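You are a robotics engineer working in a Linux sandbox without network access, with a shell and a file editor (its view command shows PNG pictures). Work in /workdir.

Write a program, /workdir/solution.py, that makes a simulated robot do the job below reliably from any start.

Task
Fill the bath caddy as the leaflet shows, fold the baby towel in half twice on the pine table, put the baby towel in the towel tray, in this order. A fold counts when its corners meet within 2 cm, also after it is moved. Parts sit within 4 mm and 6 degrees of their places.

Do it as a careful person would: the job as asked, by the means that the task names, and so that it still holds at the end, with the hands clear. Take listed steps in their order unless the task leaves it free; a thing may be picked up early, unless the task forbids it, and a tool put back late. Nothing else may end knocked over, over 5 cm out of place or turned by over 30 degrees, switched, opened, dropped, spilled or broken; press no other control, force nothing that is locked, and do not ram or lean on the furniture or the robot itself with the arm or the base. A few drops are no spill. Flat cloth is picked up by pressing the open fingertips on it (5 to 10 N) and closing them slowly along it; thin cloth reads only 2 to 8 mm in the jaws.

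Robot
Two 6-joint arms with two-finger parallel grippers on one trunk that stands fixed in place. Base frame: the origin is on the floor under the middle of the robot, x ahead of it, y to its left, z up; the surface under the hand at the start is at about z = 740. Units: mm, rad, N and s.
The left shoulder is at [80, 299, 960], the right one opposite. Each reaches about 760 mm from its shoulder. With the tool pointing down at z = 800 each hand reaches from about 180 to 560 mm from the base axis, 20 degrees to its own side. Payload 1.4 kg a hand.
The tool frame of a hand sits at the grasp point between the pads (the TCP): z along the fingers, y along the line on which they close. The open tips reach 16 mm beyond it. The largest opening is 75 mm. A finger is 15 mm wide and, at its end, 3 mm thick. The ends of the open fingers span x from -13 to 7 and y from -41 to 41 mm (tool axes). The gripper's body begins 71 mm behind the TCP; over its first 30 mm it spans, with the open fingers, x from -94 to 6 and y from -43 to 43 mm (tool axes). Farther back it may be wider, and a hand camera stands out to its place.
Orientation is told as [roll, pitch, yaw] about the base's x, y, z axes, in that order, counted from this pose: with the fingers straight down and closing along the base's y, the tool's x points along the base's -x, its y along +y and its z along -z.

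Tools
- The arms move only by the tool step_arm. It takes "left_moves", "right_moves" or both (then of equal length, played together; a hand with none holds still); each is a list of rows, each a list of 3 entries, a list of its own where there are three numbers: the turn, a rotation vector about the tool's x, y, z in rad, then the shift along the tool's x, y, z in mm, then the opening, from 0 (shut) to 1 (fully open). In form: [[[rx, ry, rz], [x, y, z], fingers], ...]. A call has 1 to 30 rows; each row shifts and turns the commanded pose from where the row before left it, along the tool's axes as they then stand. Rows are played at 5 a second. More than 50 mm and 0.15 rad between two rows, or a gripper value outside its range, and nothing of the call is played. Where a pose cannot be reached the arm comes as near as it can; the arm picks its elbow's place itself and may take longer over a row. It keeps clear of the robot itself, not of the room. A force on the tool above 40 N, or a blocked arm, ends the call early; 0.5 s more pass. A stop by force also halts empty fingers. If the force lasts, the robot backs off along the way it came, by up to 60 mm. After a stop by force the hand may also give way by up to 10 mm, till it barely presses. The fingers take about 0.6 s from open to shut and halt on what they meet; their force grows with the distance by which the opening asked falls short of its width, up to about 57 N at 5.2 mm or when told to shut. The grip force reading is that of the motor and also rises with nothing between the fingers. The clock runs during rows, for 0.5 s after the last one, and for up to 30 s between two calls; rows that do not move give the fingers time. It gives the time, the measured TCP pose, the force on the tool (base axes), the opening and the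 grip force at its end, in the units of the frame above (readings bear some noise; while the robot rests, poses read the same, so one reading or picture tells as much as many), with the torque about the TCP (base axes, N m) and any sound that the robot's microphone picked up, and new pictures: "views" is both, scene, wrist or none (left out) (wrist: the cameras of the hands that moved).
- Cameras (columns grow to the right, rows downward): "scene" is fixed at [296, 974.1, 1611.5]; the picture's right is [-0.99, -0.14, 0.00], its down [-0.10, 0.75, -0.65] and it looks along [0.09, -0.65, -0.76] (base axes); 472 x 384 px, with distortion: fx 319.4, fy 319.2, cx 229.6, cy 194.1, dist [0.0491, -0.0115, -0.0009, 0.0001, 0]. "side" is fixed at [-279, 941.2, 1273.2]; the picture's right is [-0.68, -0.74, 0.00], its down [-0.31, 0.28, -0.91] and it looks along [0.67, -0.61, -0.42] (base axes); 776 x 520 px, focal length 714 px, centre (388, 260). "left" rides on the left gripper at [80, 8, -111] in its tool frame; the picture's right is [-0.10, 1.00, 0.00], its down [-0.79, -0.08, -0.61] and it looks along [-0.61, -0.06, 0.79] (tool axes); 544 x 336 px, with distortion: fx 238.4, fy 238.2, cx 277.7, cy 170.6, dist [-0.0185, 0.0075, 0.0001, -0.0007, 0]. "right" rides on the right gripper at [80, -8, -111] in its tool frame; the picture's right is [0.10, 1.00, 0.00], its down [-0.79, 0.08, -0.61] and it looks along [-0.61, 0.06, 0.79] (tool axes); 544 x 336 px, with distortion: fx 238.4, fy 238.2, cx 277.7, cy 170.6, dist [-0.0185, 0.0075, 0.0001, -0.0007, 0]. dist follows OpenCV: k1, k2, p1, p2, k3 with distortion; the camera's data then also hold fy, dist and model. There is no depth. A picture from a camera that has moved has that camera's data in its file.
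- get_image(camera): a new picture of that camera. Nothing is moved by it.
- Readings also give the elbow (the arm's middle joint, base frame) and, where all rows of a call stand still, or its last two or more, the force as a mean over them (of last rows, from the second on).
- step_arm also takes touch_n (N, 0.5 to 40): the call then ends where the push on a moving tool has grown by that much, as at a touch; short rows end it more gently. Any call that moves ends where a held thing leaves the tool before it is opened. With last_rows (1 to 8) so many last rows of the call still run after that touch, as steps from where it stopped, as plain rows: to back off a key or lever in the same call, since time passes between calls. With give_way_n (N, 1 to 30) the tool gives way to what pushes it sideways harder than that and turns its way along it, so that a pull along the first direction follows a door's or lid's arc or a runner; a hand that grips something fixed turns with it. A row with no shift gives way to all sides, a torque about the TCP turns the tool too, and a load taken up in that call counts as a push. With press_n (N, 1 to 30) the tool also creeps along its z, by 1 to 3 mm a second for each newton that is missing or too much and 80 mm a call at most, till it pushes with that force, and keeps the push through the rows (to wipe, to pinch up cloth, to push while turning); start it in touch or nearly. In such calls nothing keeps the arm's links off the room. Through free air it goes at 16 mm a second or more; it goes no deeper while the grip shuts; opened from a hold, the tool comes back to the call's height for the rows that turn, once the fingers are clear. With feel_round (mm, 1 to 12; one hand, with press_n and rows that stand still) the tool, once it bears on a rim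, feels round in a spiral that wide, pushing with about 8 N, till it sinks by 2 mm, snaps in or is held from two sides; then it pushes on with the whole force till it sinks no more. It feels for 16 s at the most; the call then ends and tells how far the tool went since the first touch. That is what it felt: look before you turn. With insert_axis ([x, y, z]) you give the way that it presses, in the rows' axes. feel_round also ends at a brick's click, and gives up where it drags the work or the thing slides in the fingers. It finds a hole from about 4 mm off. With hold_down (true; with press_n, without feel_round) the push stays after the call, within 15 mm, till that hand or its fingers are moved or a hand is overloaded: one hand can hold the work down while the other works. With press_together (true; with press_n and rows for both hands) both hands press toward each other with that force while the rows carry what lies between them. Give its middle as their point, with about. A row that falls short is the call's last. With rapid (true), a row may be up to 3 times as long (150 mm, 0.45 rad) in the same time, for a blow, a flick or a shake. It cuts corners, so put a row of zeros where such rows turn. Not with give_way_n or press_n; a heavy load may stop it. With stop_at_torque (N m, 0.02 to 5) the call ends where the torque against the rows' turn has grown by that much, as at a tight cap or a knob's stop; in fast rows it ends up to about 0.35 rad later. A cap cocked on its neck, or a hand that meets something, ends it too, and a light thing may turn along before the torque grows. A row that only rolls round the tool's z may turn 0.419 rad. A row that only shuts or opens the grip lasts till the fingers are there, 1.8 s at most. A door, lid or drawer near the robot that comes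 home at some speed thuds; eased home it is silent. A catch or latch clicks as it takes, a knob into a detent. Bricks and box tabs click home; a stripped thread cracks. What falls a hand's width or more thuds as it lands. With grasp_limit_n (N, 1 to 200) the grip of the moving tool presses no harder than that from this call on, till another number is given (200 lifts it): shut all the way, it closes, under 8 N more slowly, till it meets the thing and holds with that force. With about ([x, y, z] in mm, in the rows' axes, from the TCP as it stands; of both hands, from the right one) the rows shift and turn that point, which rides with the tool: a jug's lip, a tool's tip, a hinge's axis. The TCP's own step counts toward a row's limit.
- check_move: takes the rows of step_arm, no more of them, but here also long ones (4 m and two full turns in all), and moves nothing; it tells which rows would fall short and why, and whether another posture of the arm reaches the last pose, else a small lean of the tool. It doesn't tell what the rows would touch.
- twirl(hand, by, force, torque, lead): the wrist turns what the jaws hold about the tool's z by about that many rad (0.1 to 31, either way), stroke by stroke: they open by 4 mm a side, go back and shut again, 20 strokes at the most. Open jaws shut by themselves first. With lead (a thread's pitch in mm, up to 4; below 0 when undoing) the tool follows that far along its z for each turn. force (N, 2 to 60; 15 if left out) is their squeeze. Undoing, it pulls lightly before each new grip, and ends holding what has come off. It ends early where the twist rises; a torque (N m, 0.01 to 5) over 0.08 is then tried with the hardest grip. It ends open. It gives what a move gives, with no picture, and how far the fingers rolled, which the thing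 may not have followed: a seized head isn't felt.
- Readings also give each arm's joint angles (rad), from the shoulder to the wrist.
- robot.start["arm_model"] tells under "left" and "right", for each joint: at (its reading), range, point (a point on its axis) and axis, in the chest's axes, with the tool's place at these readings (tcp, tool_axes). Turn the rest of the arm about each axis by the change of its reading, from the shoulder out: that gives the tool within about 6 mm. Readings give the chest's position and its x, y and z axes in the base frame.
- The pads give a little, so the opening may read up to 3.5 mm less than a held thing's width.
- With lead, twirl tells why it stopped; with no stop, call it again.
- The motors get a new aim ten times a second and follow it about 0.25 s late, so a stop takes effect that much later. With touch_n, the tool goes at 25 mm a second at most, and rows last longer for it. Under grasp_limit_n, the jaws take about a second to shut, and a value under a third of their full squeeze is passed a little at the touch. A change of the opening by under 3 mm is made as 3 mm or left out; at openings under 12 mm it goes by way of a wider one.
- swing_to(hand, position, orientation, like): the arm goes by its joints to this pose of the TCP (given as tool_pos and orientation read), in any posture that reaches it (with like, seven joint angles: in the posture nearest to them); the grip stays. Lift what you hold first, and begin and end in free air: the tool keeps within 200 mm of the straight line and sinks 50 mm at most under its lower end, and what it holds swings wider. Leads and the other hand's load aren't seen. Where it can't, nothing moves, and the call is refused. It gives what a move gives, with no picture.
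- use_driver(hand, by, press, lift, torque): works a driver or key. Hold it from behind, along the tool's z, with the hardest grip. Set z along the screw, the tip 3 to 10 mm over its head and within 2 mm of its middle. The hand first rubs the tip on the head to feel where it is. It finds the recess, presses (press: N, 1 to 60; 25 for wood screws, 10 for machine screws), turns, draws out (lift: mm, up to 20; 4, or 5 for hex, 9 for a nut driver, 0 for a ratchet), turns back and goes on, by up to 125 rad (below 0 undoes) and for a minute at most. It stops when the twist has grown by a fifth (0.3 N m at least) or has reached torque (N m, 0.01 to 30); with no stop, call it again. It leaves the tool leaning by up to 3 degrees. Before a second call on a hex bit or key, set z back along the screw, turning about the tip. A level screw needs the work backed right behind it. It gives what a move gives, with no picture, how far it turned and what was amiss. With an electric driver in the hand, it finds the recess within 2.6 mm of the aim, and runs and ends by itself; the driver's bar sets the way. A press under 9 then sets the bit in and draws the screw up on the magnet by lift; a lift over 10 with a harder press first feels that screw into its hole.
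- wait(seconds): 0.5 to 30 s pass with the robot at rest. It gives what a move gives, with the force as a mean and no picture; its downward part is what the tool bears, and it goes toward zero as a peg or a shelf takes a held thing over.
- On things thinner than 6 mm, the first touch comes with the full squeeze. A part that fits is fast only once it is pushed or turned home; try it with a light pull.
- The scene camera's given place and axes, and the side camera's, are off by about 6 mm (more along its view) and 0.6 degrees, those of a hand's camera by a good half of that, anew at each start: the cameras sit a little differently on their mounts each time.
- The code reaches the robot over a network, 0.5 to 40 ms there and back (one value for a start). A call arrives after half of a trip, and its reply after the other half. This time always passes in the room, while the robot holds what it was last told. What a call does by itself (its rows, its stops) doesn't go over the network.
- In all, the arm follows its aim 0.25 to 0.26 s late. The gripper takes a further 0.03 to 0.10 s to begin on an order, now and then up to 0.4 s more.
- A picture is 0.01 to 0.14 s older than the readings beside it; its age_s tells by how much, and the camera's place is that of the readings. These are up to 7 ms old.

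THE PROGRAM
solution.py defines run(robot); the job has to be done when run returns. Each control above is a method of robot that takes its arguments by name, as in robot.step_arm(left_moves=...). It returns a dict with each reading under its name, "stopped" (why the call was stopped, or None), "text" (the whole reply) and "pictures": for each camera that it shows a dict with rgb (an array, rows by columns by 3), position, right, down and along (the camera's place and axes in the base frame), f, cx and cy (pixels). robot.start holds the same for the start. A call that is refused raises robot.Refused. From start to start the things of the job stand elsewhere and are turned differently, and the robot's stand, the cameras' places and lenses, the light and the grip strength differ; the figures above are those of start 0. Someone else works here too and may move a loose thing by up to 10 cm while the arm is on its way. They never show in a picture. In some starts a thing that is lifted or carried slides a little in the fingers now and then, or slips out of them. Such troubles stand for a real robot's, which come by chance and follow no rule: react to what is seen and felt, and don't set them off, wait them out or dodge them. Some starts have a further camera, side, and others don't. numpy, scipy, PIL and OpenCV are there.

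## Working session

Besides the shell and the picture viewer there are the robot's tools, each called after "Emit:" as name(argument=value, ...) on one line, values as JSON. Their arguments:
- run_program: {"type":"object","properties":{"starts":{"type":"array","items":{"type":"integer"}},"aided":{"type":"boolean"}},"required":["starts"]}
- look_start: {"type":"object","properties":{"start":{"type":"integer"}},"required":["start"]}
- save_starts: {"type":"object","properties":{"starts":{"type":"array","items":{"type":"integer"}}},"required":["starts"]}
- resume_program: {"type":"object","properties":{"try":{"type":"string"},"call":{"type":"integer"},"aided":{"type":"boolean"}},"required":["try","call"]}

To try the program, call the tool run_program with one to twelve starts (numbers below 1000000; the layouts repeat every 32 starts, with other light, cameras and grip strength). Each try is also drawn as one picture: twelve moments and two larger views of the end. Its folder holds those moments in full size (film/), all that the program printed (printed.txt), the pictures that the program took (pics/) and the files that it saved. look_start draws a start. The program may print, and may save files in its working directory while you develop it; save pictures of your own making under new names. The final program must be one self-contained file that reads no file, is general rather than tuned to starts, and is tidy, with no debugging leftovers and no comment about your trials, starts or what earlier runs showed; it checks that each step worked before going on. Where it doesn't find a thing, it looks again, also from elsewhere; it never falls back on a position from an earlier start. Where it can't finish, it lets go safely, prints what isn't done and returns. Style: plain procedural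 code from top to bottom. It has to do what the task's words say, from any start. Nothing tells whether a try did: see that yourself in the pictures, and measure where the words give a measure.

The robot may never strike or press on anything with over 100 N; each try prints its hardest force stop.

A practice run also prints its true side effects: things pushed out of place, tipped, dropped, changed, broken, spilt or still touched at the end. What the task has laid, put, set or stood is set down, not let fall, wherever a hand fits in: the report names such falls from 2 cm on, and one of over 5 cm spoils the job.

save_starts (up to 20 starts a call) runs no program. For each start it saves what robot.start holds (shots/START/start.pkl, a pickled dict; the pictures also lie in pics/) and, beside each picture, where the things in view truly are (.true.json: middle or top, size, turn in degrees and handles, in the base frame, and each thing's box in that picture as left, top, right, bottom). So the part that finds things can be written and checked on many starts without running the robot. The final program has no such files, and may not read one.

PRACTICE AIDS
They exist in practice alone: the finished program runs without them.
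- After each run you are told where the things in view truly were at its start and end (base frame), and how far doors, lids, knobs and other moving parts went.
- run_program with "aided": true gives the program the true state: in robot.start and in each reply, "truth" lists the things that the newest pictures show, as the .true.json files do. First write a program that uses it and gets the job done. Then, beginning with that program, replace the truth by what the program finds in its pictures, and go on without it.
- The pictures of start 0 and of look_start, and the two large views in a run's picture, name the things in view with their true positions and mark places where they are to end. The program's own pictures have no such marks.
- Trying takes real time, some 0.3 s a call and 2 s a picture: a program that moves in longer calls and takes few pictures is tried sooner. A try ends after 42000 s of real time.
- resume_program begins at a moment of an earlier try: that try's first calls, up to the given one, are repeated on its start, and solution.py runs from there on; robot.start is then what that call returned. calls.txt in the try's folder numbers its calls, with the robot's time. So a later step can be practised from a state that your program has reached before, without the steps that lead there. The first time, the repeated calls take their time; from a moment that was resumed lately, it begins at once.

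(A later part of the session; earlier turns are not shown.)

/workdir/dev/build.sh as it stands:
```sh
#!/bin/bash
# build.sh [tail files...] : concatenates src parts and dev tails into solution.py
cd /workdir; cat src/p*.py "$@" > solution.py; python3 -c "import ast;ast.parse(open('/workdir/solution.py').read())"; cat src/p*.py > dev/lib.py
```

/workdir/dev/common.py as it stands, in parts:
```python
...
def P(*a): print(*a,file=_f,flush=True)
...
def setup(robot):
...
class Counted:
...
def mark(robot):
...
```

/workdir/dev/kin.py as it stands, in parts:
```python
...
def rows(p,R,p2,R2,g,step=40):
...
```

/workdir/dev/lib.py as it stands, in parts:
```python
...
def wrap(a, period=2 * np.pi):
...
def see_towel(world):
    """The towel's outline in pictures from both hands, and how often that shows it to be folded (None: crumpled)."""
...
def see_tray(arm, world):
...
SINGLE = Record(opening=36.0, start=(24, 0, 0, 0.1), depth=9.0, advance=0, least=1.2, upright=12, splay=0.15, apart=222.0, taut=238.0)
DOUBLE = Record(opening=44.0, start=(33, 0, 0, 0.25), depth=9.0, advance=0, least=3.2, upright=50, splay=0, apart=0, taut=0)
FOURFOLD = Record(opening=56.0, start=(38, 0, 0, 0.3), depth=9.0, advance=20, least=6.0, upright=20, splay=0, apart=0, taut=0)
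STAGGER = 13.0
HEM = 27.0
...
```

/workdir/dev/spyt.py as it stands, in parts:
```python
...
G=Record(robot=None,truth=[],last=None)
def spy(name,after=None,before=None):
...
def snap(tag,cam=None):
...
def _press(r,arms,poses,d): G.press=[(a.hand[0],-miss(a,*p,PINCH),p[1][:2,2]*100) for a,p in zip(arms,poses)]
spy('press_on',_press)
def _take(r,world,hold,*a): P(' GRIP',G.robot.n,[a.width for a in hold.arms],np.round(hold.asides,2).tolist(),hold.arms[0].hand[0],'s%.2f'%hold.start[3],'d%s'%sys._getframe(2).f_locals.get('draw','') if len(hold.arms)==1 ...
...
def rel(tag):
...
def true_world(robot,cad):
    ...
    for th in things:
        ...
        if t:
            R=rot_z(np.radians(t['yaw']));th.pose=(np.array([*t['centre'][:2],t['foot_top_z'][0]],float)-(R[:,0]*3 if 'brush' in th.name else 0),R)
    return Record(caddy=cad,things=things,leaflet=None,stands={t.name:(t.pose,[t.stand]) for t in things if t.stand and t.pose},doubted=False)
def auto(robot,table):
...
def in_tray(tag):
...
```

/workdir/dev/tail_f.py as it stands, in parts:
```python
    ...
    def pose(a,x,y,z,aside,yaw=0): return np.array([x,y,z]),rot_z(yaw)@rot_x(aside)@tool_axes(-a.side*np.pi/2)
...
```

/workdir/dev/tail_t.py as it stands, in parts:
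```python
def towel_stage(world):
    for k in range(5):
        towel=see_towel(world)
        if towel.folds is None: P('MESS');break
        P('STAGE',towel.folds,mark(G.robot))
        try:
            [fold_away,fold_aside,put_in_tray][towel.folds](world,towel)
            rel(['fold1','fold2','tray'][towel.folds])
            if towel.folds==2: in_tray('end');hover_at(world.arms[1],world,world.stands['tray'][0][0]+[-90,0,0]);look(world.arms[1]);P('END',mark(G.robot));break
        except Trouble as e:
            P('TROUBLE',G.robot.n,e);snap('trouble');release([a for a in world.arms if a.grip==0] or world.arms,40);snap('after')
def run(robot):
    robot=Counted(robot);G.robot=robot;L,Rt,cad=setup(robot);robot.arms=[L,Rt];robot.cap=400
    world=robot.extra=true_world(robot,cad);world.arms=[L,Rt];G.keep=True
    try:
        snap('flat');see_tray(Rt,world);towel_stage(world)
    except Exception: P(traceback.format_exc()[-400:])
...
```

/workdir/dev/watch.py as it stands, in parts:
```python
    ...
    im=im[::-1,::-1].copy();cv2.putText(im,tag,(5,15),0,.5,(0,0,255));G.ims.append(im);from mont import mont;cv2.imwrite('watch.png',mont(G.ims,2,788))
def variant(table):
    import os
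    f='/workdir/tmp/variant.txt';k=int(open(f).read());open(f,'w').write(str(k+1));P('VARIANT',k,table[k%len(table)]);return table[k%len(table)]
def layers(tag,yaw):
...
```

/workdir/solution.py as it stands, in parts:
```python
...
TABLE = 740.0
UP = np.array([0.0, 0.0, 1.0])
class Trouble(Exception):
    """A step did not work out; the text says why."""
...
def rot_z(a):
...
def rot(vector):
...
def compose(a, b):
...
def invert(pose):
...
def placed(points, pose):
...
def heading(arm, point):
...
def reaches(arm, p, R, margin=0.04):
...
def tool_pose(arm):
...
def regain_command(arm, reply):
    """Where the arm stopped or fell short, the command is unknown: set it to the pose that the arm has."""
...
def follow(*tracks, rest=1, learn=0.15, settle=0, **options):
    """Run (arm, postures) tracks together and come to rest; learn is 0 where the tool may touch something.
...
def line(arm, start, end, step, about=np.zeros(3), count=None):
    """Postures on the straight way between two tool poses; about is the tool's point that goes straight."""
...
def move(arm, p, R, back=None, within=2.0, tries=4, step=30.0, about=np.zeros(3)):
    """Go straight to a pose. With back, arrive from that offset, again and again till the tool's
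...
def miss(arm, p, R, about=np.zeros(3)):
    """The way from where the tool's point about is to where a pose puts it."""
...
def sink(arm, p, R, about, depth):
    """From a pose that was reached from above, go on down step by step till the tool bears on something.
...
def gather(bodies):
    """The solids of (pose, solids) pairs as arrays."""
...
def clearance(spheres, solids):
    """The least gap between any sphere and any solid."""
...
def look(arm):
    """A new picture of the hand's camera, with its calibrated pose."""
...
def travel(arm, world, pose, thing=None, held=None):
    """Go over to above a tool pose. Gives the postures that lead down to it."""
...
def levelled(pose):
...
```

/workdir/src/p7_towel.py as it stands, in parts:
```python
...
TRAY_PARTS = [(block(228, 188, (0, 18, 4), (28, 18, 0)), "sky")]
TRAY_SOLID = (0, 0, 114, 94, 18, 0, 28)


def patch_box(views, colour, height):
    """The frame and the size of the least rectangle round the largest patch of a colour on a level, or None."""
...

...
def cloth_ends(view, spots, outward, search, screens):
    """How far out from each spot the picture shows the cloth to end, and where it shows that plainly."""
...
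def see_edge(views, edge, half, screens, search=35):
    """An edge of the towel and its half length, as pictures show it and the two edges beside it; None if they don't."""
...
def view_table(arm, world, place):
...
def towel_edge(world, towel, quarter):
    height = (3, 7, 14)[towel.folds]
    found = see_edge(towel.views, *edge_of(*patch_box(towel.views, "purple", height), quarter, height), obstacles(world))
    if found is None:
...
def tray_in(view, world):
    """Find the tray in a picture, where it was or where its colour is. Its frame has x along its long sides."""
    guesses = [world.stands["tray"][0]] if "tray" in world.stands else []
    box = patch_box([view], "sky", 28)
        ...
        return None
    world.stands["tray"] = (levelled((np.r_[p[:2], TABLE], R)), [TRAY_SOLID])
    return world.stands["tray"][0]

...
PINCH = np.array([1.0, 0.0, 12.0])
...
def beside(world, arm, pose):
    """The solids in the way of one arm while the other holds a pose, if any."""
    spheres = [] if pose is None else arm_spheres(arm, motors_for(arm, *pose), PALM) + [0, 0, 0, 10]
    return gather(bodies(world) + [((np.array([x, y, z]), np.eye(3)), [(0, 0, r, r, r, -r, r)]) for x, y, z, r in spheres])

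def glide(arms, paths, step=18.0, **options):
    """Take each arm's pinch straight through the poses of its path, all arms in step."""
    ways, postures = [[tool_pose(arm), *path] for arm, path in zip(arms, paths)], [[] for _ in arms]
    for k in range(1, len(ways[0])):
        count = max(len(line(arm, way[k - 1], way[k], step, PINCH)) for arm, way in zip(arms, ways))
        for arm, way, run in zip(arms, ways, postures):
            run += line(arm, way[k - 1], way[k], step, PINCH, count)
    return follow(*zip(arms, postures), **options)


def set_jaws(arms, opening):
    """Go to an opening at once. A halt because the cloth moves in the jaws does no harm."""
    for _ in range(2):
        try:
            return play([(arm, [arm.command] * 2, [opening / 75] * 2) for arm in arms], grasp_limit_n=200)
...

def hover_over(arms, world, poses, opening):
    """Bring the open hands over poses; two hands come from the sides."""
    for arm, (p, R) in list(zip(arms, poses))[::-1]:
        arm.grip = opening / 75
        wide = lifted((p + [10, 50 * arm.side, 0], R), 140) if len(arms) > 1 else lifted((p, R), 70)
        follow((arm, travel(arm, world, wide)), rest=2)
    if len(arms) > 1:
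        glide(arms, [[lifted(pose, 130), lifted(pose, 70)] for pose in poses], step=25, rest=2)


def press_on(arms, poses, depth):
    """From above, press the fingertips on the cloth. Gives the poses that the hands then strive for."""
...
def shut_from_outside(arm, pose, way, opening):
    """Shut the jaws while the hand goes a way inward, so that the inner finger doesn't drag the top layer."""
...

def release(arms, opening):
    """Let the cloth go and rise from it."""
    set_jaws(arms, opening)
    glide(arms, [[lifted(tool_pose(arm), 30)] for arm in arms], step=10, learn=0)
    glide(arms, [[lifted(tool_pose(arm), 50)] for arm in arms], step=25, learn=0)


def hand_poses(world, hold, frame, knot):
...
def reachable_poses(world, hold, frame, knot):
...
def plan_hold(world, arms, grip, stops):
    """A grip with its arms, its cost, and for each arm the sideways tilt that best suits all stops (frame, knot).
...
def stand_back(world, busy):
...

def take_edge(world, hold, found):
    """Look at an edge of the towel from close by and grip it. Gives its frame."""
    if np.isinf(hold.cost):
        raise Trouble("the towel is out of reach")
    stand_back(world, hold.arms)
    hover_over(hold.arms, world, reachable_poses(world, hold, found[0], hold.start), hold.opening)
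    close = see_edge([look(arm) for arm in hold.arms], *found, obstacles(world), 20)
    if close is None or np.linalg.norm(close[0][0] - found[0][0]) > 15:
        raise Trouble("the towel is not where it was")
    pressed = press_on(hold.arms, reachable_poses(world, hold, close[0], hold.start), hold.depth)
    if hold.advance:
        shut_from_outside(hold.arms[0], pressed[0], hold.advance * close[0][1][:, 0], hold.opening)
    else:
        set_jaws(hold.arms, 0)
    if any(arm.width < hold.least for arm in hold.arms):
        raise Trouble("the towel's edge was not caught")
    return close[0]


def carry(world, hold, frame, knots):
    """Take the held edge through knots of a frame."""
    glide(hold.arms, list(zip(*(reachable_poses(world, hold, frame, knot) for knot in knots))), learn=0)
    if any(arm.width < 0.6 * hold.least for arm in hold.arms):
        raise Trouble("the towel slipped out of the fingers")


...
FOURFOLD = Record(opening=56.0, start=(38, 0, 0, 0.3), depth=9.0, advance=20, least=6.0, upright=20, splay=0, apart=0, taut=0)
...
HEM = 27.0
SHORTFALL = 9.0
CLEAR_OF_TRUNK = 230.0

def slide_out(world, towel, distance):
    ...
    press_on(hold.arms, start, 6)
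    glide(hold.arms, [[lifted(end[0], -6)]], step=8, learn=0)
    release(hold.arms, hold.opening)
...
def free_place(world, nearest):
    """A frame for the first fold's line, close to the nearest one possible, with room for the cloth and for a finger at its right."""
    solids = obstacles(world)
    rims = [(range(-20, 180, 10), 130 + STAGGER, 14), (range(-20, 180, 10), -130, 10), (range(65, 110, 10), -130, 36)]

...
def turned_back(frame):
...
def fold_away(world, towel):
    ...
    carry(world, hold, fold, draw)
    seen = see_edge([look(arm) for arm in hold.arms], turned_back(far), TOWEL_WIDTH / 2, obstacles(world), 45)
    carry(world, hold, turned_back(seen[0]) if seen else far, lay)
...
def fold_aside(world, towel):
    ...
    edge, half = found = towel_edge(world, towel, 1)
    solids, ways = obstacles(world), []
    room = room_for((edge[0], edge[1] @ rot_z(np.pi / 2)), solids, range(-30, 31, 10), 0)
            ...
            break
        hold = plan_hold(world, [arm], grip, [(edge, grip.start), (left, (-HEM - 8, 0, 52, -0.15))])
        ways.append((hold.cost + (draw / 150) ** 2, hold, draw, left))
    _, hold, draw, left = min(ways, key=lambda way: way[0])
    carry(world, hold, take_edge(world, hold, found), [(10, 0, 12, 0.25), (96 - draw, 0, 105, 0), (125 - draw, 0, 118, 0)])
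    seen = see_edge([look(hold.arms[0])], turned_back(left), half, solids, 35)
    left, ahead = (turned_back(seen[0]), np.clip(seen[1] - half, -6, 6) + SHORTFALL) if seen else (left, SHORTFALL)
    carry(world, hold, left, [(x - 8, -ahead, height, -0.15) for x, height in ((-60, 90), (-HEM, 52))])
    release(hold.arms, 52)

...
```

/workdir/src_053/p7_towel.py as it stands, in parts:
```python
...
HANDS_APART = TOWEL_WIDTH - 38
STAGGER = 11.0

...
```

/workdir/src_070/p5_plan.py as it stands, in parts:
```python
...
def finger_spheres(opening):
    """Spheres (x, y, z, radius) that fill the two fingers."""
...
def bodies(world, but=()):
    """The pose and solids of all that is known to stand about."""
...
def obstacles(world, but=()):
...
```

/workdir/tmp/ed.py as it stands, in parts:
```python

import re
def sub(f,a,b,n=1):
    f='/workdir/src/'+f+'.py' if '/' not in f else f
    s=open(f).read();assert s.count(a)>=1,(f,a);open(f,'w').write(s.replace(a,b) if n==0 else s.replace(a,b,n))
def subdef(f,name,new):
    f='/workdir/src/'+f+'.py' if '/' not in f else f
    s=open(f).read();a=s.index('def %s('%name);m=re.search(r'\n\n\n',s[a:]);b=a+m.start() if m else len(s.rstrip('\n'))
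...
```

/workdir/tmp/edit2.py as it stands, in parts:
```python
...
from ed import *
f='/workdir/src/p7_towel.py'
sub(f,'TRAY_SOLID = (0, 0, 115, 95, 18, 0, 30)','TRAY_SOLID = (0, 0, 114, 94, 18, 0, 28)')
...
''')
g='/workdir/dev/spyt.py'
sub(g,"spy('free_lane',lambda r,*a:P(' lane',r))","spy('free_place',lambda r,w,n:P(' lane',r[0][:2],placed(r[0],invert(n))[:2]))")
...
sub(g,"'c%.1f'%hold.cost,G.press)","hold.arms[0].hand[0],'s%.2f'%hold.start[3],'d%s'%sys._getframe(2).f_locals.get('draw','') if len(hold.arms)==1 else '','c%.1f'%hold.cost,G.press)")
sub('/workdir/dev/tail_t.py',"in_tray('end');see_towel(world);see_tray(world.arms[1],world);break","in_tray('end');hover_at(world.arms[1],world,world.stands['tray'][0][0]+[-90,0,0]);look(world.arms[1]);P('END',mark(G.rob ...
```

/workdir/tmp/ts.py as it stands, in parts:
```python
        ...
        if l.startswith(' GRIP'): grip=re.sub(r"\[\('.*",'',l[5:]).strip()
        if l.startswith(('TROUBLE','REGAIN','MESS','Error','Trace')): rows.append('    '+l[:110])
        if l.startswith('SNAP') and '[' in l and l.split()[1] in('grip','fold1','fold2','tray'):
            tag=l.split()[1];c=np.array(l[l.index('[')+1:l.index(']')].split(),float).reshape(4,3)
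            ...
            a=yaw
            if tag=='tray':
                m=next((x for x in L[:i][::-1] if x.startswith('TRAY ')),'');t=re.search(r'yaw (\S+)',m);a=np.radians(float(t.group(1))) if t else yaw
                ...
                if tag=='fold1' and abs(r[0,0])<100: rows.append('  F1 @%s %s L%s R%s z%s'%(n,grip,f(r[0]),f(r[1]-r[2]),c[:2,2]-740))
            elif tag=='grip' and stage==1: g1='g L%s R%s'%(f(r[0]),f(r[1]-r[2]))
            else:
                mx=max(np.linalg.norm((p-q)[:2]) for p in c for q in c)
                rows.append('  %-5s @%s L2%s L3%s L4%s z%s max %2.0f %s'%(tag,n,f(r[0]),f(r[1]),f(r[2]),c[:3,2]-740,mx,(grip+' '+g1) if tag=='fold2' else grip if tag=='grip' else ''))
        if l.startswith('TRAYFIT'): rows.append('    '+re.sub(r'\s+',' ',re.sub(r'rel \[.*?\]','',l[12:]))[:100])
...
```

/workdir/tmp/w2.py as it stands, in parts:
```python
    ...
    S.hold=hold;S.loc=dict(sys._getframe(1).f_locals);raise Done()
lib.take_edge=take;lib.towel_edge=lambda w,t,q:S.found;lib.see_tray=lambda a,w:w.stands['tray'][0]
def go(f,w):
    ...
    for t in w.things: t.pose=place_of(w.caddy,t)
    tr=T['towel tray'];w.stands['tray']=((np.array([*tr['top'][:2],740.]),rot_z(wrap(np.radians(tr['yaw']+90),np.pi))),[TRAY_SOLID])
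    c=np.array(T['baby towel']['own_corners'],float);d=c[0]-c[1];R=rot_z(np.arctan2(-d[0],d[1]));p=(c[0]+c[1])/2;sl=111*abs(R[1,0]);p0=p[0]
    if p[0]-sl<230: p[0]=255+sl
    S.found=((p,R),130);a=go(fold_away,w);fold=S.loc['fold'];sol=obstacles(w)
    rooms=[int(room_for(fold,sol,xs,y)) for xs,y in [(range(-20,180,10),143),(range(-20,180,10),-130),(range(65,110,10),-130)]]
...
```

```bash
cd /workdir && cp -r src src_075 && cat > tmp/e1.py <<'E'
from ed import *
f='p7_towel'
sub(f,'''def patch_box(''','''def with_tray(world):
    return gather(bodies(world) + [(world.tray, [TRAY_SOLID])])


def patch_box(''')
sub(f,"quarter, height), obstacles(world))","quarter, height), with_tray(world))")
sub(f,'''guesses = [world.stands["tray"][0]] if "tray" in world.stands else []''','''guesses = [world.tray] if world.tray else []''')
sub(f,'''    world.stands["tray"] = (levelled((np.r_[p[:2], TABLE], R)), [TRAY_SOLID])
    return world.stands["tray"][0]''','''    world.tray = levelled((np.r_[p[:2], TABLE], R))
    return world.tray''')
sub(f,"+ [0, 0, 0, 10]","+ [0, 0, 0, 40]")
subdef(f,'glide','''
def glide(arms, paths, step=18.0, **options):
    """Take each arm's pinch straight through the poses of its path, all arms in step."""
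    ways, postures = [[tool_pose(arm), *path] for arm, path in zip(arms, paths)], [[] for _ in arms]
    for k in range(1, len(ways[0])):
        count = max(len(line(arm, way[k - 1], way[k], step, PINCH)) for arm, way in zip(arms, ways))
        for arm, way, run in zip(arms, ways, postures):
            run += line(arm, way[k - 1], way[k], step, PINCH, count)
    reply = follow(*zip(arms, postures), **options)
    if max(np.abs(run[-1] - arm.q).max() for arm, run in zip(arms, postures)) > 0.15:
        for arm in arms:
            regain_command(arm, reply)
        raise Trouble("the arms fell short of their goal")
''')
subdef(f,'lifted','''
def lifted(arm, pose, height):
    """A pose above another, leaning outward as far as the arm needs for that."""
    p, R = pose[0] + height * UP, pose[1]
    turns = [rot(-lean * rot_z(heading(arm, p))[:, 1]) @ R for lean in np.arange(0, 0.6, 0.03)]
    return p, next((turned for turned in turns if reaches(arm, p, turned, 0.03)), R)
''')
subdef(f,'hover_over','''
def hover_over(arms, world, poses, opening):
    """Bring the open hands over poses; two hands come from the sides."""
    for arm, (p, R) in list(zip(arms, poses))[::-1]:
        arm.grip = opening / 75
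        wide = lifted(arm, (p + [10, 50 * arm.side, 0], R), 140) if len(arms) > 1 else lifted(arm, (p, R), 70)
        follow((arm, travel(arm, world, wide)), rest=2)
    if len(arms) > 1:
        glide(arms, [[lifted(arm, pose, height) for height in (130, 70)] for arm, pose in zip(arms, poses)], step=25, rest=2)
''')
subdef(f,'press_on','''
def press_on(arms, poses, depth, inside=np.zeros(3)):
    """From above, press the fingertips on the cloth. Gives the poses that the hands then strive for.
    Close to the tray they come down further inside, and make room by going outward."""
    stops = [(inside, 45), (inside, 19), (0, 19), (0, 10)] if inside.any() else [(0, 10)]
    glide(arms, [[lifted(arm, (p + aside, R), height) for aside, height in stops] for arm, (p, R) in zip(arms, poses)], step=10, learn=0.6)
    pressed = [(p - depth * (UP + 0.3 * rot_z(heading(arm, p))[:, 0]), R) for arm, (p, R) in zip(arms, poses)]
    glide(arms, [[pose] for pose in pressed], step=6, learn=0)
    if any(miss(arm, *pose, PINCH)[2] < -12 for arm, pose in zip(arms, poses)):
        raise Trouble("a finger came down on something")
    return pressed
''')
subdef(f,'release','''
def release(arms, opening):
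    """Let the cloth go and rise from it."""
    set_jaws(arms, opening)
    for height, step in ((30, 10), (50, 25)):
        glide(arms, [[lifted(arm, tool_pose(arm), height)] for arm in arms], step=step, learn=0)
''')
subdef(f,'take_edge','''
def take_edge(world, hold, found):
    """Look at an edge of the towel from close by and grip it. Gives its frame."""
    if np.isinf(hold.cost):
        raise Trouble("the towel is out of reach")
    stand_back(world, hold.arms)
    hover_over(hold.arms, world, reachable_poses(world, hold, found[0], hold.start), hold.opening)
    views = [look(arm) for arm in hold.arms]
    if len(views) == 1:
        tray_in(views[0], world)
    close = see_edge(views, *found, with_tray(world), 20)
    if close is None or np.linalg.norm(close[0][0] - found[0][0]) > 15:
        raise Trouble("the towel is not where it was")
    poses, inward = reachable_poses(world, hold, close[0], hold.start), close[0][1][:, 0]
    fingers = finger_spheres(hold.opening)
    gap = clearance(np.c_[placed(fingers[:, :3], poses[-1]), fingers[:, 3]], gather([(world.tray, [TRAY_SOLID])]))
    pressed = press_on(hold.arms, poses, hold.depth, np.clip(8 - gap, 0, 24) * inward)
    if hold.advance:
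        shut_from_outside(hold.arms[0], pressed[0], hold.advance * inward, hold.opening)
    else:
        set_jaws(hold.arms, 0)
    if any(not hold.least < arm.width < hold.least + 9 for arm in hold.arms):
        raise Trouble("the towel's edge was not caught")
    return close[0]
''')
sub(f,"[[lifted(end[0], -6)]]","[[(end[0][0] - 6 * UP, end[0][1])]]")
sub(f,'''    solids = obstacles(world)
    rims''','''    solids = with_tray(world)
    rims''')
sub(f,"TOWEL_WIDTH / 2, obstacles(world), 45)","TOWEL_WIDTH / 2, with_tray(world), 45)")
sub(f,"solids, ways = obstacles(world), []","solids, ways = with_tray(world), []")
sub(f,'''    carry(world, hold, take_edge(world, hold, found), [(10, 0, 12, 0.25), (96 - draw, 0, 105, 0), (125 - draw, 0, 118, 0)])
    seen = see_edge([look(hold.arms[0])], turned_back(left), half, solids, 35)
    left, ahead = (turned_back(seen[0]), np.clip(seen[1] - half, -6, 6) + SHORTFALL) if seen else (left, SHORTFALL)
    carry(world, hold, left, [(x - 8, -ahead, height, -0.15) for x, height in ((-60, 90), (-HEM, 52))])
''','''    carry(world, hold, take_edge(world, hold, found), [(10, 0, 12, 0.25), (96 - draw - min(draw, 40), 0, 105, 0), (125 - draw, 0, 118, 0)])
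    seen = see_edge([look(hold.arms[0])], turned_back(left), half, solids, 45)
    left, ahead = (turned_back(seen[0]), np.clip(seen[1] - half, -6, 6) + SHORTFALL) if seen else (left, SHORTFALL)
    scoop = reachable_poses(world, hold, left, (-HEM, 0, 52, -0.15))[0][1][:, 2] @ left[1][:, 0]
    carry(world, hold, left, [(x + OVERLAY + 40 * scoop, -ahead, height, -0.15) for x, height in ((-60, 90), (-HEM, 52))])
''')
sub(f,"SHORTFALL = 9.0","SHORTFALL = 7.0\nOVERLAY = 1.0")
sub(f,"(left, (-HEM - 8, 0, 52, -0.15))","(left, (-HEM - 5, 0, 52, -0.15))")
open('/workdir/src/p7_towel.py','a').write('''

def see_in_tray(arm, world):
    """From above, how far to the left of the tray's middle the towel's back and its loose edge lie; None if it isn't in there."""
    arm.grip = 0.0
    view = view_table(arm, world, (world.tray[0] - 65 * rot_z(heading(arm, world.tray[0]))[:, 0])[:2])
    tray, box = tray_in(view, world), patch_box([view], "purple", 22)
    if tray is None or box is None or np.abs(placed(box[0][0], invert(tray))[:2] / [40, 45]).max() > 1:
        return None
    ends = []
    for side, height in ((-1, 18), (1, 15)):
        y = placed(box[0][0], invert(tray))[1] + side * 66
        found, plain = cloth_ends(view, placed(np.array([[x, y, height] for x in range(-10, 61, 5)]), tray), side * tray[1][:, 1], 25, None)
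        ends.append(y + side * (np.median(found[plain]) if plain.any() else 0))
    return ends


def stroke_top(arm, world, back, loose):
    """The top layer falls behind on its way over the rim. Stroke it forward, with the layers under it against the tray's wall."""
    frame = compose(world.tray, (np.zeros(3), rot_z(np.pi / 2)))
    way = TRAY_INSIDE - loose + STROKE
    grip = Record(**{**vars(FOURFOLD), "upright": 10})
    hold = plan_hold(world, [arm], grip, [(frame, (back + 12 + ahead, -20, 34, 0)) for ahead in (0, way)])
    p, R = reachable_poses(world, hold, frame, (back + 12, -20, 50, 0))[0]
    hover_over([arm], world, [(p - 50 * UP, R)], 0)
    move(arm, p, R, 12 * UP, step=15, about=PINCH)
    touch = sink(arm, p, R, PINCH, 32)
    start = placed(PINCH, tool_pose(arm))
    goal = p + (touch[2] - 4) * UP
    for _ in range(4):
        left = way - (placed(PINCH, tool_pose(arm)) - start) @ frame[1][:, 0]
        if left > 2:
            goal = goal + left * frame[1][:, 0]
            glide([arm], [[(goal, R)]], step=5, learn=0)
    release([arm], 0)
''')
sub(f,"TRAY_SOLID = (0, 0, 114, 94, 18, 0, 28)","TRAY_SOLID = (0, 0, 114, 94, 18, 0, 28)\nTRAY_INSIDE = 88.0")
sub(f,"CLEAR_OF_TRUNK = 230.0","STROKE = 8.0\nCLEAR_OF_TRUNK = 230.0")
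E
cd tmp && python3 e1.py && grep -n "stands\[" ../src/p7_towel.py; grep -n "lifted(" ../src/p7_towel.py | wc -l; sed -n 110,213p ../src/p5_plan.py; ls ../runs | tail -12; sed -n '/^def run/,$p' ../runs/070*/solution.py | head -40
```

```text
5
def place_of(caddy, thing):
    return compose(caddy, (thing.place, np.eye(3)))


def cheapest(picks, puts, grasps, final):
    costs, poses = puts
    k = (picks + costs).argmin()
    return Record(cost=picks[k] + costs[k], grasp=grasps[k], goal=poses[k], final=final)


def free_spot(solids, avoid=()):
    """An empty spot of the table within easy reach, away from the points to avoid."""
    def worth(spot):
        gap = min([clearance(np.array([[*spot + 20 * UP, 0]]), solids), *(np.linalg.norm(spot - point) - 130 for point in avoid)])
        return min(gap, 90) - 0.1 * np.linalg.norm(spot[:2] - [350, 350])
    return max(grid(np.array([430, 500, TABLE]), 90, 240, 15), key=worth)


def halts(world, thing, solids):
    """Standing poses at which a thing may be gripped anew: turned where it stands or at its place, or at a free spot."""
    turns = [rot_z(turn) for turn in np.radians([-120, -90, -60, -30, 30, 60, 90, 120])]
    if thing.foot:
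        p, R = place_of(world.caddy, thing)
        return [(p, turn @ R) for turn in turns if thing.alike == 1]
    spot = free_spot(solids)
    return ([(thing.pose[0], turn @ rot_z(yaw_of(thing.pose[1]))) for turn in turns if is_upright(thing.pose) and thing.alike < YAWS]
            + [(spot, rot_z(yaw)) for yaw in np.arange(0, 2 * np.pi / thing.alike - 0.01, np.pi / 6)])


def plan_transfer(arm, world, thing, gone=()):
    """The grasp for a thing and the pose to bring it to: its place or, where no grasp does for both, a halt on the way."""
    solids, grasps = obstacles(world, [thing, *gone]), grasps_of(thing)
    dislikes = np.array([grasp.dislike for grasp in grasps])
    picks = grasp_costs(arm, solids, thing.pose, grasps, grip_gap(world, thing), 45) + dislikes
    steep = (np.abs(LEANS[[grasp.key[2] for grasp in grasps]]) - 0.4).clip(0) * 15 * len(thing.spurned) * thing.socket
    puts = []
    for lift, tilt in [(0, np.eye(3)), *thing.releases]:
        costs, poses = ways_to_put(arm, solids, thing, grasps, compose(place_of(world.caddy, thing), (lift * UP, tilt)), 50 - lift)
        puts.append((costs + lift / 3 + steep, poses))
    plans = [cheapest(picks, put, grasps, True) for put in puts]
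    last = np.min([costs for costs, _ in puts], 0) + dislikes
    if min(plan.cost for plan in plans) > 10 + picks.min() + last.min():
        for halt in halts(world, thing, solids):
            costs, poses = ways_to_put(arm, solids, thing, grasps, halt, 50 if thing.foot else 30)
            if halt[0] is thing.pose[0]:
                costs, poses = grasp_costs(arm, solids, halt, grasps, GRIP_GAP, 5), [halt] * len(grasps)
            plans.append(cheapest(picks, (costs, poses), grasps, bool(thing.foot)))
            if np.isfinite(plans[-1].cost):
                plans[-1].cost += 8 + (grasp_costs(arm, solids, halt, grasps, GRIP_GAP, 45) + last).min()
    return min(plans, key=lambda plan: plan.cost)


def plan_aside(arm, world, thing, avoid):
    solids, grasps = obstacles(world, [thing]), grasps_of(thing)
    picks = grasp_costs(arm, solids, thing.pose, grasps, GRIP_GAP, 45) + [grasp.dislike for grasp in grasps]
    spot = free_spot(solids, avoid)
    return min((cheapest(picks, ways_to_put(arm, solids, thing, grasps, (spot, rot_z(yaw)), 30), grasps, False)
                for yaw in np.arange(0, 2 * np.pi / thing.alike - 0.01, np.pi / 4)), key=lambda plan: plan.cost)


def next_move(arm, world, thing):
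    """The thing to move and its plan: this one, or first another that stands in the hand's way."""
    plan = plan_transfer(arm, world, thing)
    ends = [thing.pose[0], place_of(world.caddy, thing)[0]]
    ends += [end - 120 * rot_z(heading(arm, end))[:, 0] for end in ends]
    loose = [other for other in world.things if other is not thing and other.pose is not None and not other.placed and not other.foot]
    loose.sort(key=lambda other: min(np.linalg.norm(other.pose[0] - end) for end in ends))
    for count in range(1, len(loose) + 1 if plan.cost > 20 else 0):
        if plan_transfer(arm, world, thing, loose[:count]).cost < min(plan.cost - 12, 30):
            aside = plan_aside(arm, world, loose[count - 1], ends)
            if np.isfinite(aside.cost):
                return loose[count - 1], aside
    if not np.isfinite(plan.cost):
        raise Trouble("no way to grip the " + thing.name + " was found")
    return thing, plan


def raised(arm, q, spheres, height):
    """A posture above the given one in which the spheres are over a height, leaning as far as that takes."""
    p, R = forward(arm, q + arm.offsets)
    turn = rot_z(heading(arm, p))
    for lean in sorted(np.arange(-0.7, 0.91, 0.05), key=abs):
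        leaned = turn @ rot_y(-lean) @ turn.T @ R
        rise = max(height - p[2] - ((spheres[:, :3] @ leaned[2]) - spheres[:, 3]).min(), 0)
        above = motors_for(arm, p + rise * UP, leaned)
        if slack(above) > 0.02:
            return above
    return q


def route(arm, solids, spheres, goal, least):
    """Postures to a goal on the lowest way over a least height that keeps the spheres clear."""
    def gap(q):
        body = arm_spheres(arm, q, spheres)
        return min(clearance(body, solids), lowest(body) - TABLE)

    wanted, ways = min(22, gap(arm.q) - 2, gap(goal) - 2), []
    for height in np.arange(least, TABLE + 231, 20):
        stops = [arm.q, raised(arm, arm.q, spheres, height), raised(arm, goal, spheres, height), goal]
        legs = [joint_line(a, b, 0.06) for a, b in zip(stops, stops[1:])]
        ways.append((min(min(map(gap, legs[0] + legs[2])) - wanted, min(map(gap, legs[1])) - 22), legs))
        if ways[-1][0] >= 0:
            break
    return max(ways, key=lambda way: way[0])[1]
071_start18
071_start19
071_start20
071_start23
071_start26
071_start31
071_start8
071_start9
072_start31
073_start31
074_start31
075_start31
def run_in(arm, p, R, back, rows=4):
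    """Postures that come to a pose from p + back so that every joint ends turning one known way."""
    goal, start = motors_for(arm, p, R), motors_for(arm, p + back, R)
    if goal is None or start is None:
        raise Trouble("a pose is out of reach")
    way = np.where(goal - start < -0.002, -1, 1)
    span = way * np.maximum(np.abs(goal - start), np.where(way > 0, RUN_IN[1], RUN_IN[0]))
    return [goal - span * k / rows for k in (rows, *range(rows, -1, -1))]


def move(arm, p, R, back=None, within=2.0, tries=4, step=30.0, about=np.zeros(3)):
    """Go straight to a pose. With back, arrive from that offset, again and again till the tool's
    point about is within so many mm. Gives the error left."""
    p = np.asarray(p, float)
    if back is None:
        follow((arm, line(arm, tool_pose(arm), (p, R), step, about)))
    for attempt in range(0 if back is None else tries):
        way = line(arm, tool_pose(arm), (p + back, R), step, about)[:-1]
        follow((arm, way + run_in(arm, p, R, back)), learn=0.6 / (1 + 0.4 * attempt), settle=4)
        error = miss(arm, p, R, about)
        if np.linalg.norm(error - 0.6 * back * (error @ back) / (back @ back)) < within:
            break
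        if attempt and np.linalg.norm(error) > 9:
            raise Trouble("the hand did not get to its goal")
    return miss(arm, p, R, about)


def miss(arm, p, R, about=np.zeros(3)):
    """The way from where the tool's point about is to where a pose puts it."""
    at, axes = tool_pose(arm)
    return p - at + (R - axes) @ about


def sink(arm, p, R, about, depth):
    """From a pose that was reached from above, go on down step by step till the tool bears on something.
    Gives the way from that pose to where the tool's point about met it, or to the end."""
    before = motors_for(arm, p, R)
    lead, ways = arm.command - before, [-miss(arm, p, R, about)]
    drops = np.unique(np.minimum(np.cumsum([0, 3, 3, 3, 3] + [4] * 20), depth))
    for k in range(1, len(drops)):
```

```bash
cd /workdir && tac runs/070*/solution.py | sed '/^def run(robot)/q' | tac | cut -c1-250; cat runs/070*/log.txt runs/069*/log.txt | cut -c1-130 | head -30
```

```text
def run(robot):
    robot,L,Rt=auto(robot,[('059_start23',177),('059_start18',208),('059_start9',178),('059_start15',205),('059_start20',186),('059_start19',190)]);world=robot.extra;G.keep=False;G.quiet=True;G.pics=False
    h,x,opening=variant([(24,50,0),(20,50,0),(26,45,0)])
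    try:
        arm=Rt;T=TR(robot);tr=T['towel tray'];at=np.array(tr.get('top') or tr['centre'],float);ty=wrap(np.radians(tr['yaw']+90),np.pi);G.tray0=at;G.T=T
        F=(np.r_[at[:2],740],rot_z(ty));S=obstacles(world)
        def lay(tag): layers(tag,ty);P('          L1 in tray',placed(G.c[3],invert(F))[:2])
        path=[(x,y,h) for y in (-72,-45,-20,5,25,45)]
        def pose(k,aside): return cloth_pose(arm,S,placed(np.array(k,float),F),F[1][:,1],0,aside)
        aside=min(TILTS,key=lambda a:9*a*a+sum(pose(k,a).cost for k in path))
        ps=[lifted(pose(k,aside).pose,4) for k in path];lay('start')
        arm.grip=0;glide([arm],[[lifted(ps[0],40)]],learn=.3);glide([arm],[[lifted(ps[0],16)]],step=8,learn=.6);glide([arm],[[ps[0]]],step=4,learn=0)
        for k,p in zip(path[1:],ps[1:]):
            glide([arm],[[p]],step=5,learn=0);lay('y%d %.0f'%(k[1],-miss(arm,*p,PINCH)[2]))
        glide([arm],[[lifted(ps[-1],40)]],learn=0);lay('after');G.ims=[]
        hover_at(arm,world,F[0]+[-90,0,0]);full(arm,'end');lay('end')
    except Exception: P(traceback.format_exc()[-600:])
resumed 0.3 ('059_start18', 208)
VARIANT 2 (26, 45, 0)
start   L2( -5   8) L3( -9  14) L4(-30   0) S 22 max 30 z [13 16 27  7] top 50.0 w [52.1, 29.4] [450. -50.]
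          L1 in tray [80.3 44.9]
y-45 1  L2( -5   8) L3( -9  15) L4(-30   0) S 23 max 30 z [13 15 27  7] top 50.0 w [52.1, 0.0] [450. -50.]
          L1 in tray [80.3 44.9]
y-20 1  L2( -5   8) L3( -9  15) L4(-30   0) S 23 max 30 z [13 15 27  7] top 50.0 w [52.1, 0.0] [450. -50.]
          L1 in tray [80.3 44.9]
y5 1    L2( -5   8) L3( -9  14) L4(-30   0) S 22 max 30 z [13 16 27  7] top 50.0 w [52.1, 0.0] [450. -50.]
          L1 in tray [80.3 44.9]
y25 1   L2( -5   8) L3( -9  15) L4(-30   0) S 23 max 30 z [13 15 26  7] top 50.0 w [52.1, 0.0] [450. -50.]
          L1 in tray [80.3 44.9]
y45 1   L2( -5   8) L3( -9  15) L4(-30   0) S 23 max 30 z [13 15 24  7] top 50.0 w [52.1, 0.0] [450. -50.]
          L1 in tray [80.3 44.9]
after   L2( -5   8) L3( -9  15) L4(-30   0) S 23 max 30 z [13 16 27  7] top 50.0 w [52.1, 0.0] [450. -50.]
          L1 in tray [80.3 44.9]
end     L2( -5   8) L3( -9  15) L4(-30   0) S 23 max 30 z [13 16 27  7] top 50.0 w [52.1, 0.0] [450. -50.]
          L1 in tray [80.3 44.9]
resumed 0.3 ('059_start9', 178)
VARIANT 1 (20, 50, 0)
start   L2( -2   2) L3( -5   7) L4(-11 -16) S 25 max 24 z [12 16 28  7] top 36.0 w [51.9, 29.1] [ 561. -197.]
          L1 in tray [91.2 50.7]
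REGAIN 182 right None [ 25.3  13.8  47.2 -45.9  66.7   8.7]
y-45 -1 L2( -2   2) L3( -5   7) L4( -9 -17) S 26 max 25 z [12 16 28  7] top 36.0 w [51.9, 0.0] [ 545. -181.]
          L1 in tray [82.  71.3]
y-20 -2 L2( -2   2) L3( -6   2) L4( -9 -13) S 17 max 16 z [13 18 34  7] top 35.0 w [51.9, 0.0] [ 532. -171.]
          L1 in tray [73.5 85.3]
y5 -1   L2( -2   2) L3( -5   3) L4(-16  -8) S 13 max 18 z [14 21 68  8] top 68.0 w [51.9, 0.0] [ 527. -173.]
          L1 in tray [68.1 85.3]
y25 -2  L2( -1   0) L3( -6   2) L4(-17  -8) S 11 max 19 z [14 21 74  9] top 74.0 w [51.9, 0.0] [ 519. -162.]
```

```bash
cd /workdir && cat > tmp/e1.py <<'E'
from ed import *
f='p7_towel'
subdef(f,'stroke_top','''
def stroke_top(arm, world, back, loose):
    """The top layer falls behind on its way over the rim. Stroke it forward, with the layers under it against the tray's wall."""
    frame, start = compose(world.tray, (np.zeros(3), rot_z(np.pi / 2))), back + 10
    knots = [(start, -25, 25, 0), (start + TRAY_INSIDE - loose + STROKE, -25, 25, 0)]
    hold = plan_hold(world, [arm], FOURFOLD, [(frame, knot) for knot in knots])
    first, last = (reachable_poses(world, hold, frame, knot)[0] for knot in knots)
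    hover_over([arm], world, [first], 0)
    glide([arm], [[lifted(arm, first, 16)]], step=10, learn=0.6)
    glide([arm], [[first]], step=4, learn=0)
    glide([arm], [[last]], step=5, learn=0)
    release([arm], 0)
''')
sub(f,"STROKE = 8.0","STROKE = 14.0")
sub(f,"STAGGER = 13.0","STAGGER = 11.0")
sub(f,"depth=9.0, advance=0, least=3.2","depth=9.0, advance=0, least=3.0")
sub('p5_plan',"np.array([430, 500, TABLE]), 90, 240, 15)","np.array([430, 535, TABLE]), 90, 210, 15)")
# dev
s=open('/workdir/dev/spyt.py').read()
a=s.index('def towel_stage')
s=s[:a]+'''def towel_stage(world):
    for k in range(5):
        towel=see_towel(world)
        if towel.folds is None: P('MESS');break
        P('STAGE',towel.folds,mark(G.robot))
        try:
            [fold_away,fold_aside,put_in_tray][towel.folds](world,towel)
            rel(['fold1','fold2','tray'][towel.folds])
            if towel.folds==2: in_tray('end');finish(world);break
        except Trouble as e:
            P('TROUBLE',G.robot.n,e);snap('trouble');release([a for a in world.arms if a.grip==0] or world.arms,40);snap('after')
def finish(world):
    arm=world.arms[1];P('INTRAY',mark(G.robot));ends=see_in_tray(arm,world);P('ENDS',G.robot.n,np.round(ends or [],1))
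    if ends:
        stroke_top(arm,world,*ends);rel('jog');in_tray('jog');P('ENDS',np.round(see_in_tray(arm,world) or [],1),mark(G.robot))
'''
s=s.replace("doubted=False)","doubted=False,tray=None)").replace("spy('press_on',_press)","spy('press_on',lambda r,arms,poses,d,inside=0:(_press(r,arms,poses,d),np.any(inside) and P('TUCK',np.linalg.norm(inside))))")
s+='''def variant(table):
    f='/workdir/tmp/variant.txt';k=int(open(f).read());open(f,'w').write(str(k+1));P('VARIANT',table[k%len(table)]);return table[k%len(table)]
'''
open('/workdir/dev/spyt.py','w').write(s)
s=open('/workdir/dev/tail_t.py').read();a=s.index('def run')
open('/workdir/dev/tail_t.py','w').write(s[:a]+'''def run(robot):
    SINGLE.apart,SINGLE.depth,DOUBLE.advance=variant([(222.,14.,17),(238.,9.,17),(238.,14.,0),(238.,14.,17)]);SINGLE.taut=SINGLE.apart+16
    robot=Counted(robot);G.robot=robot;L,Rt,cad=setup(robot);robot.arms=[L,Rt];robot.cap=420
    world=robot.extra=true_world(robot,cad);world.arms=[L,Rt];G.keep=True
    try:
        snap('flat');see_tray(Rt,world);towel_stage(world)
    except Exception: P(traceback.format_exc()[-400:])
    except Cap: P('Error: CAP')
''')
sub('/workdir/tmp/ts.py',"'fold2','tray'):","'fold2','tray','jog'):")
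sub('/workdir/tmp/ts.py',"if tag=='tray':","if tag in('tray','jog'):")
sub('/workdir/tmp/ts.py',"'Error','Trace')","'Error','Trace','VARIANT','TUCK','lib.','Trouble')")
sub('/workdir/tmp/ts.py',"if l.startswith('TRAYFIT'): rows.append('    '+re.sub(r'\\s+',' ',re.sub(r'rel \\[.*?\\]','',l[12:]))[:100])","if l.startswith('TRAYFIT'): rows[-1]+=' box'+re.sub(r'\\s+',' ',re.sub(r'centre.*moved','',l[15:]))[:50]\n        if l.startswith('ENDS'): rows[-1]+=' '+l[l.index('['):l.index(']')+1]")
sub('/workdir/tmp/ts.py',"elif tag=='grip' and stage==1:","elif tag=='grip' and stage==2: pass\n            elif tag=='grip' and stage==1:")
sub('/workdir/tmp/ts.py',"grip if tag=='grip' else ''","grip if tag=='tray' else ''")
sub('/workdir/tmp/w2.py',"w.stands['tray']=((np.array([*tr['top'][:2],740.]),rot_z(wrap(np.radians(tr['yaw']+90),np.pi))),[TRAY_SOLID])","w.tray=(np.array([*tr['top'][:2],740.]),rot_z(wrap(np.radians(tr['yaw']+90),np.pi)))")
sub('/workdir/tmp/w2.py',"w.stands['tray'][0]","w.tray")
sub('/workdir/tmp/w2.py',"sol=obstacles(w)","sol=with_tray(w)")
E
cd tmp && python3 e1.py && cd .. && sed -n '/^def mark/,/^def resume/p' dev/common.py | head -3; dev/build.sh && cd tmp && timeout 500 python3 w2.py 2>&1 | cut -c1-170
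```

```text
Traceback (most recent call last):
  File "/workdir/tmp/e1.py", line 22, in <module>
    a=s.index('def towel_stage')
ValueError: substring not found
bash: dev/build.sh: No such file or directory
```

```bash
cd /workdir/tmp && python3 - <<'E'
s=open('e1.py').read()
s='from ed import *\n'+s[s.index('# dev'):]
s=s.replace("a=s.index('def towel_stage')\ns=s[:a]+","s=s+").replace("s=open('/workdir/dev/tail_t.py').read();a=s.index('def run')","s='';a=0")
exec(s)
E
cd /workdir; tail -32 dev/spyt.py | cut -c1-100 | head -12; dev/build.sh && cd tmp && timeout 560 python3 w2.py 2>&1 | cut -c1-170
```

```text
    p=np.r_[robot.start['left_tool_pos'],robot.start['right_tool_pos']];best=None
    for run,n in table:
        r,L,Rt=resume(robot,run,n);d=np.linalg.norm(np.r_[forward(as_drawn(L),L.q)[0],forward(as_dra
        if best is None or d<best[0]: best=(d,r,L,Rt,run,n)
    P('resumed',round(best[0],1),best[4:]);G.robot=best[1];G.side=True
    try: G.robot.get_image(camera='side')
    except Exception: G.side=False
    G.robot.extra.arms=list(best[2:4]);G.keep=True
    return best[1:4]
def in_tray(tag):
    T=G.robot.get_image(camera='scene')['truth'];trs=[x for x in T if x['name']=='towel tray'] or [G
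    if tr is None: return P('notray')
0 p0 264 fold 271 30 lane -15 [11, 53, 67] [-0.15, 0.3] c0.3 0s | r 90 [-0.05] c0.3 0s | [0.0] c0.0 0s
1 p0 274 fold 275 35 lane -20 [11, 56, 57] [-0.15, 0.3] c0.3 0s | r 120 [0.0] c0.1 0s | [0.0] c0.0 0s
2 p0 264 fold 271 29 lane 0 [10, 30, 35] [-0.15, 0.3] c0.3 0s | r 90 [-0.05] c0.3 0s | [-0.05] c0.0 0s
3 p0 267 fold 278 -54 lane 0 [21, 66, 94] [-0.15, 0.3] c0.3 0s | r 60 [0.0] c0.0 0s | [-0.05] c0.1 0s
4 p0 220 fold 272 31 lane -30 [13, 71, 108] [-0.1, 0.35] c0.5 0s | r 90 [-0.05] c0.3 0s | [-0.1] c0.4 0s
5 p0 290 fold 277 35 lane -32 [13, 71, 82] [-0.15, 0.3] c0.3 0s | r 120 [0.0] c0.1 0s | [0.0] c0.0 0s
6 p0 242 fold 270 33 lane -14 [12, 62, 62] [-0.15, 0.35] c0.5 0s | r 120 [0.0] c0.0 0s | [0.0] c0.0 0s
7 p0 286 fold 276 104 lane 0 [31, 53, 53] [-0.15, 0.25] c0.1 0s | l 0 [-0.05] c0.3 0s | [0.0] c0.0 0s
8 p0 322 fold 314 95 lane 17 [13, 36, 36] [-0.15, 0.25] c0.1 0s | l 0 [-0.2] c2.8 0s | [-0.1] c0.2 0s
9 p0 272 fold 271 34 lane 0 [14, 85, 118] [-0.15, 0.3] c0.3 0s | r 120 [0.0] c0.0 0s | [-0.1] c0.2 0s
10 p0 272 fold 275 118 lane 15 [21, 27, 35] [-0.15, 0.25] c0.1 0s | l 0 [0.0] c0.0 0s | [0.0] c0.0 0s
11 p0 259 fold 270 8 lane 0 [23, 77, 114] [-0.15, 0.3] c0.3 0s | r 90 [0.0] c0.1 0s | [-0.15] c0.7 0s
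12 p0 192 fold 270 98 lane 0 [28, 23, 41] [-0.15, 0.3] c0.3 0s | l 0 [-0.05] c0.4 0s | [0.0] c0.0 0s
13 p0 257 fold 271 38 lane -15 [13, 32, 58] [-0.15, 0.3] c0.3 0s | r 120 [0.0] c0.0 0s | [-0.1] c0.3 0s
14 p0 239 fold 270 49 lane 9 [11, 28, 35] [-0.15, 0.35] c0.5 0s | r 120 [0.0] c0.2 0s | [0.0] c0.0 0s
15 p0 192 fold 300 60 lane 12 [11, 25, 32] [-0.15, 0.3] c0.3 0s | r 120 [-0.05] c0.8 0s | [0.0] c0.0 0s
16 p0 217 fold 298 31 lane -3 [6, 21, 26] [-0.15, 0.3] c0.3 0s | r 90 [-0.05] c0.9 0s | [0.0] c0.0 0s
17 p0 242 fold 270 -1 lane 0 [24, 77, 79] [-0.15, 0.35] c0.5 0s | r 90 [0.0] c0.0 0s | [0.0] c0.0 0s
18 p0 215 fold 274 140 lane -9 [8, 12, 25] [-0.15, 0.2] c0.0 0s | l 0 [0.0] c0.4 0s | [-0.1] c0.2 0s
19 p0 406 fold 312 53 lane -12 [12, 21, 48] [-0.15, 0.2] c0.1 0s | r 90 [-0.05] c1.6 0s | [-0.2] c1.3 0s
20 p0 307 fold 293 -81 lane 0 [29, 101, 132] [-0.15, 0.25] c0.1 0s | r 30 [0.0] c0.0 0s | [-0.2] c2.3 0s
21 p0 245 fold 276 4 lane 6 [17, 32, 35] [-0.15, 0.35] c0.5 0s | r 90 [0.0] c0.1 0s | [0.0] c0.0 0s
22 p0 275 fold 271 77 lane -18 [13, 39, 62] [-0.15, 0.25] c0.1 0s | r 120 [-0.05] c0.5 0s | [-0.15] c0.6 0s
23 p0 281 fold 277 22 lane -24 [8, 25, 25] [-0.15, 0.3] c0.3 0s | r 90 [-0.05] c0.3 0s | [0.0] c0.0 0s
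24 p0 251 fold 270 57 lane 0 [16, 83, 98] [-0.15, 0.3] c0.3 0s | r 120 [0.0] c0.3 0s | [0.0] c0.0 0s
25 p0 222 fold 300 37 lane -15 [9, 16, 24] [-0.15, 0.3] c0.3 0s | r 90 [-0.05] c0.9 0s | [0.0] c0.0 0s
26 p0 253 fold 277 83 lane -24 [11, 62, 77] [-0.15, 0.3] c0.3 0s | r 150 [-0.05] c0.4 0s | [-0.05] c0.2 0s
27 p0 227 fold 274 49 lane -15 [12, 81, 92] [-0.15, 0.3] c0.3 0s | r 120 [0.0] c0.3 0s | [0.0] c0.0 0s
28 p0 306 fold 294 -12 lane 0 [49, 71, 71] [-0.15, 0.25] c0.1 0s | r 90 [0.0] c0.1 0s | [0.0] c0.0 0s
29 p0 258 fold 274 -2 lane 0 [23, 17, 52] [-0.15, 0.3] c0.3 0s | r 90 [0.0] c0.0 0s | [-0.05] c0.1 0s
30 p0 313 fold 311 -22 lane -9 [13, 79, 81] [-0.15, 0.25] c0.1 0s | r 90 [-0.05] c0.2 0s | [-0.15] c0.8 0s
31 p0 307 fold 297 110 lane 0 [14, 113, 147] [-0.15, 0.25] c0.1 0s | l 0 [-0.1] c0.8 0s | [-0.3] c2.7 0s
```

```bash
cd /workdir && echo 0 > tmp/variant.txt && dev/build.sh dev/common.py dev/spyt.py dev/tail_t.py && echo ok
```

```text
ok
```

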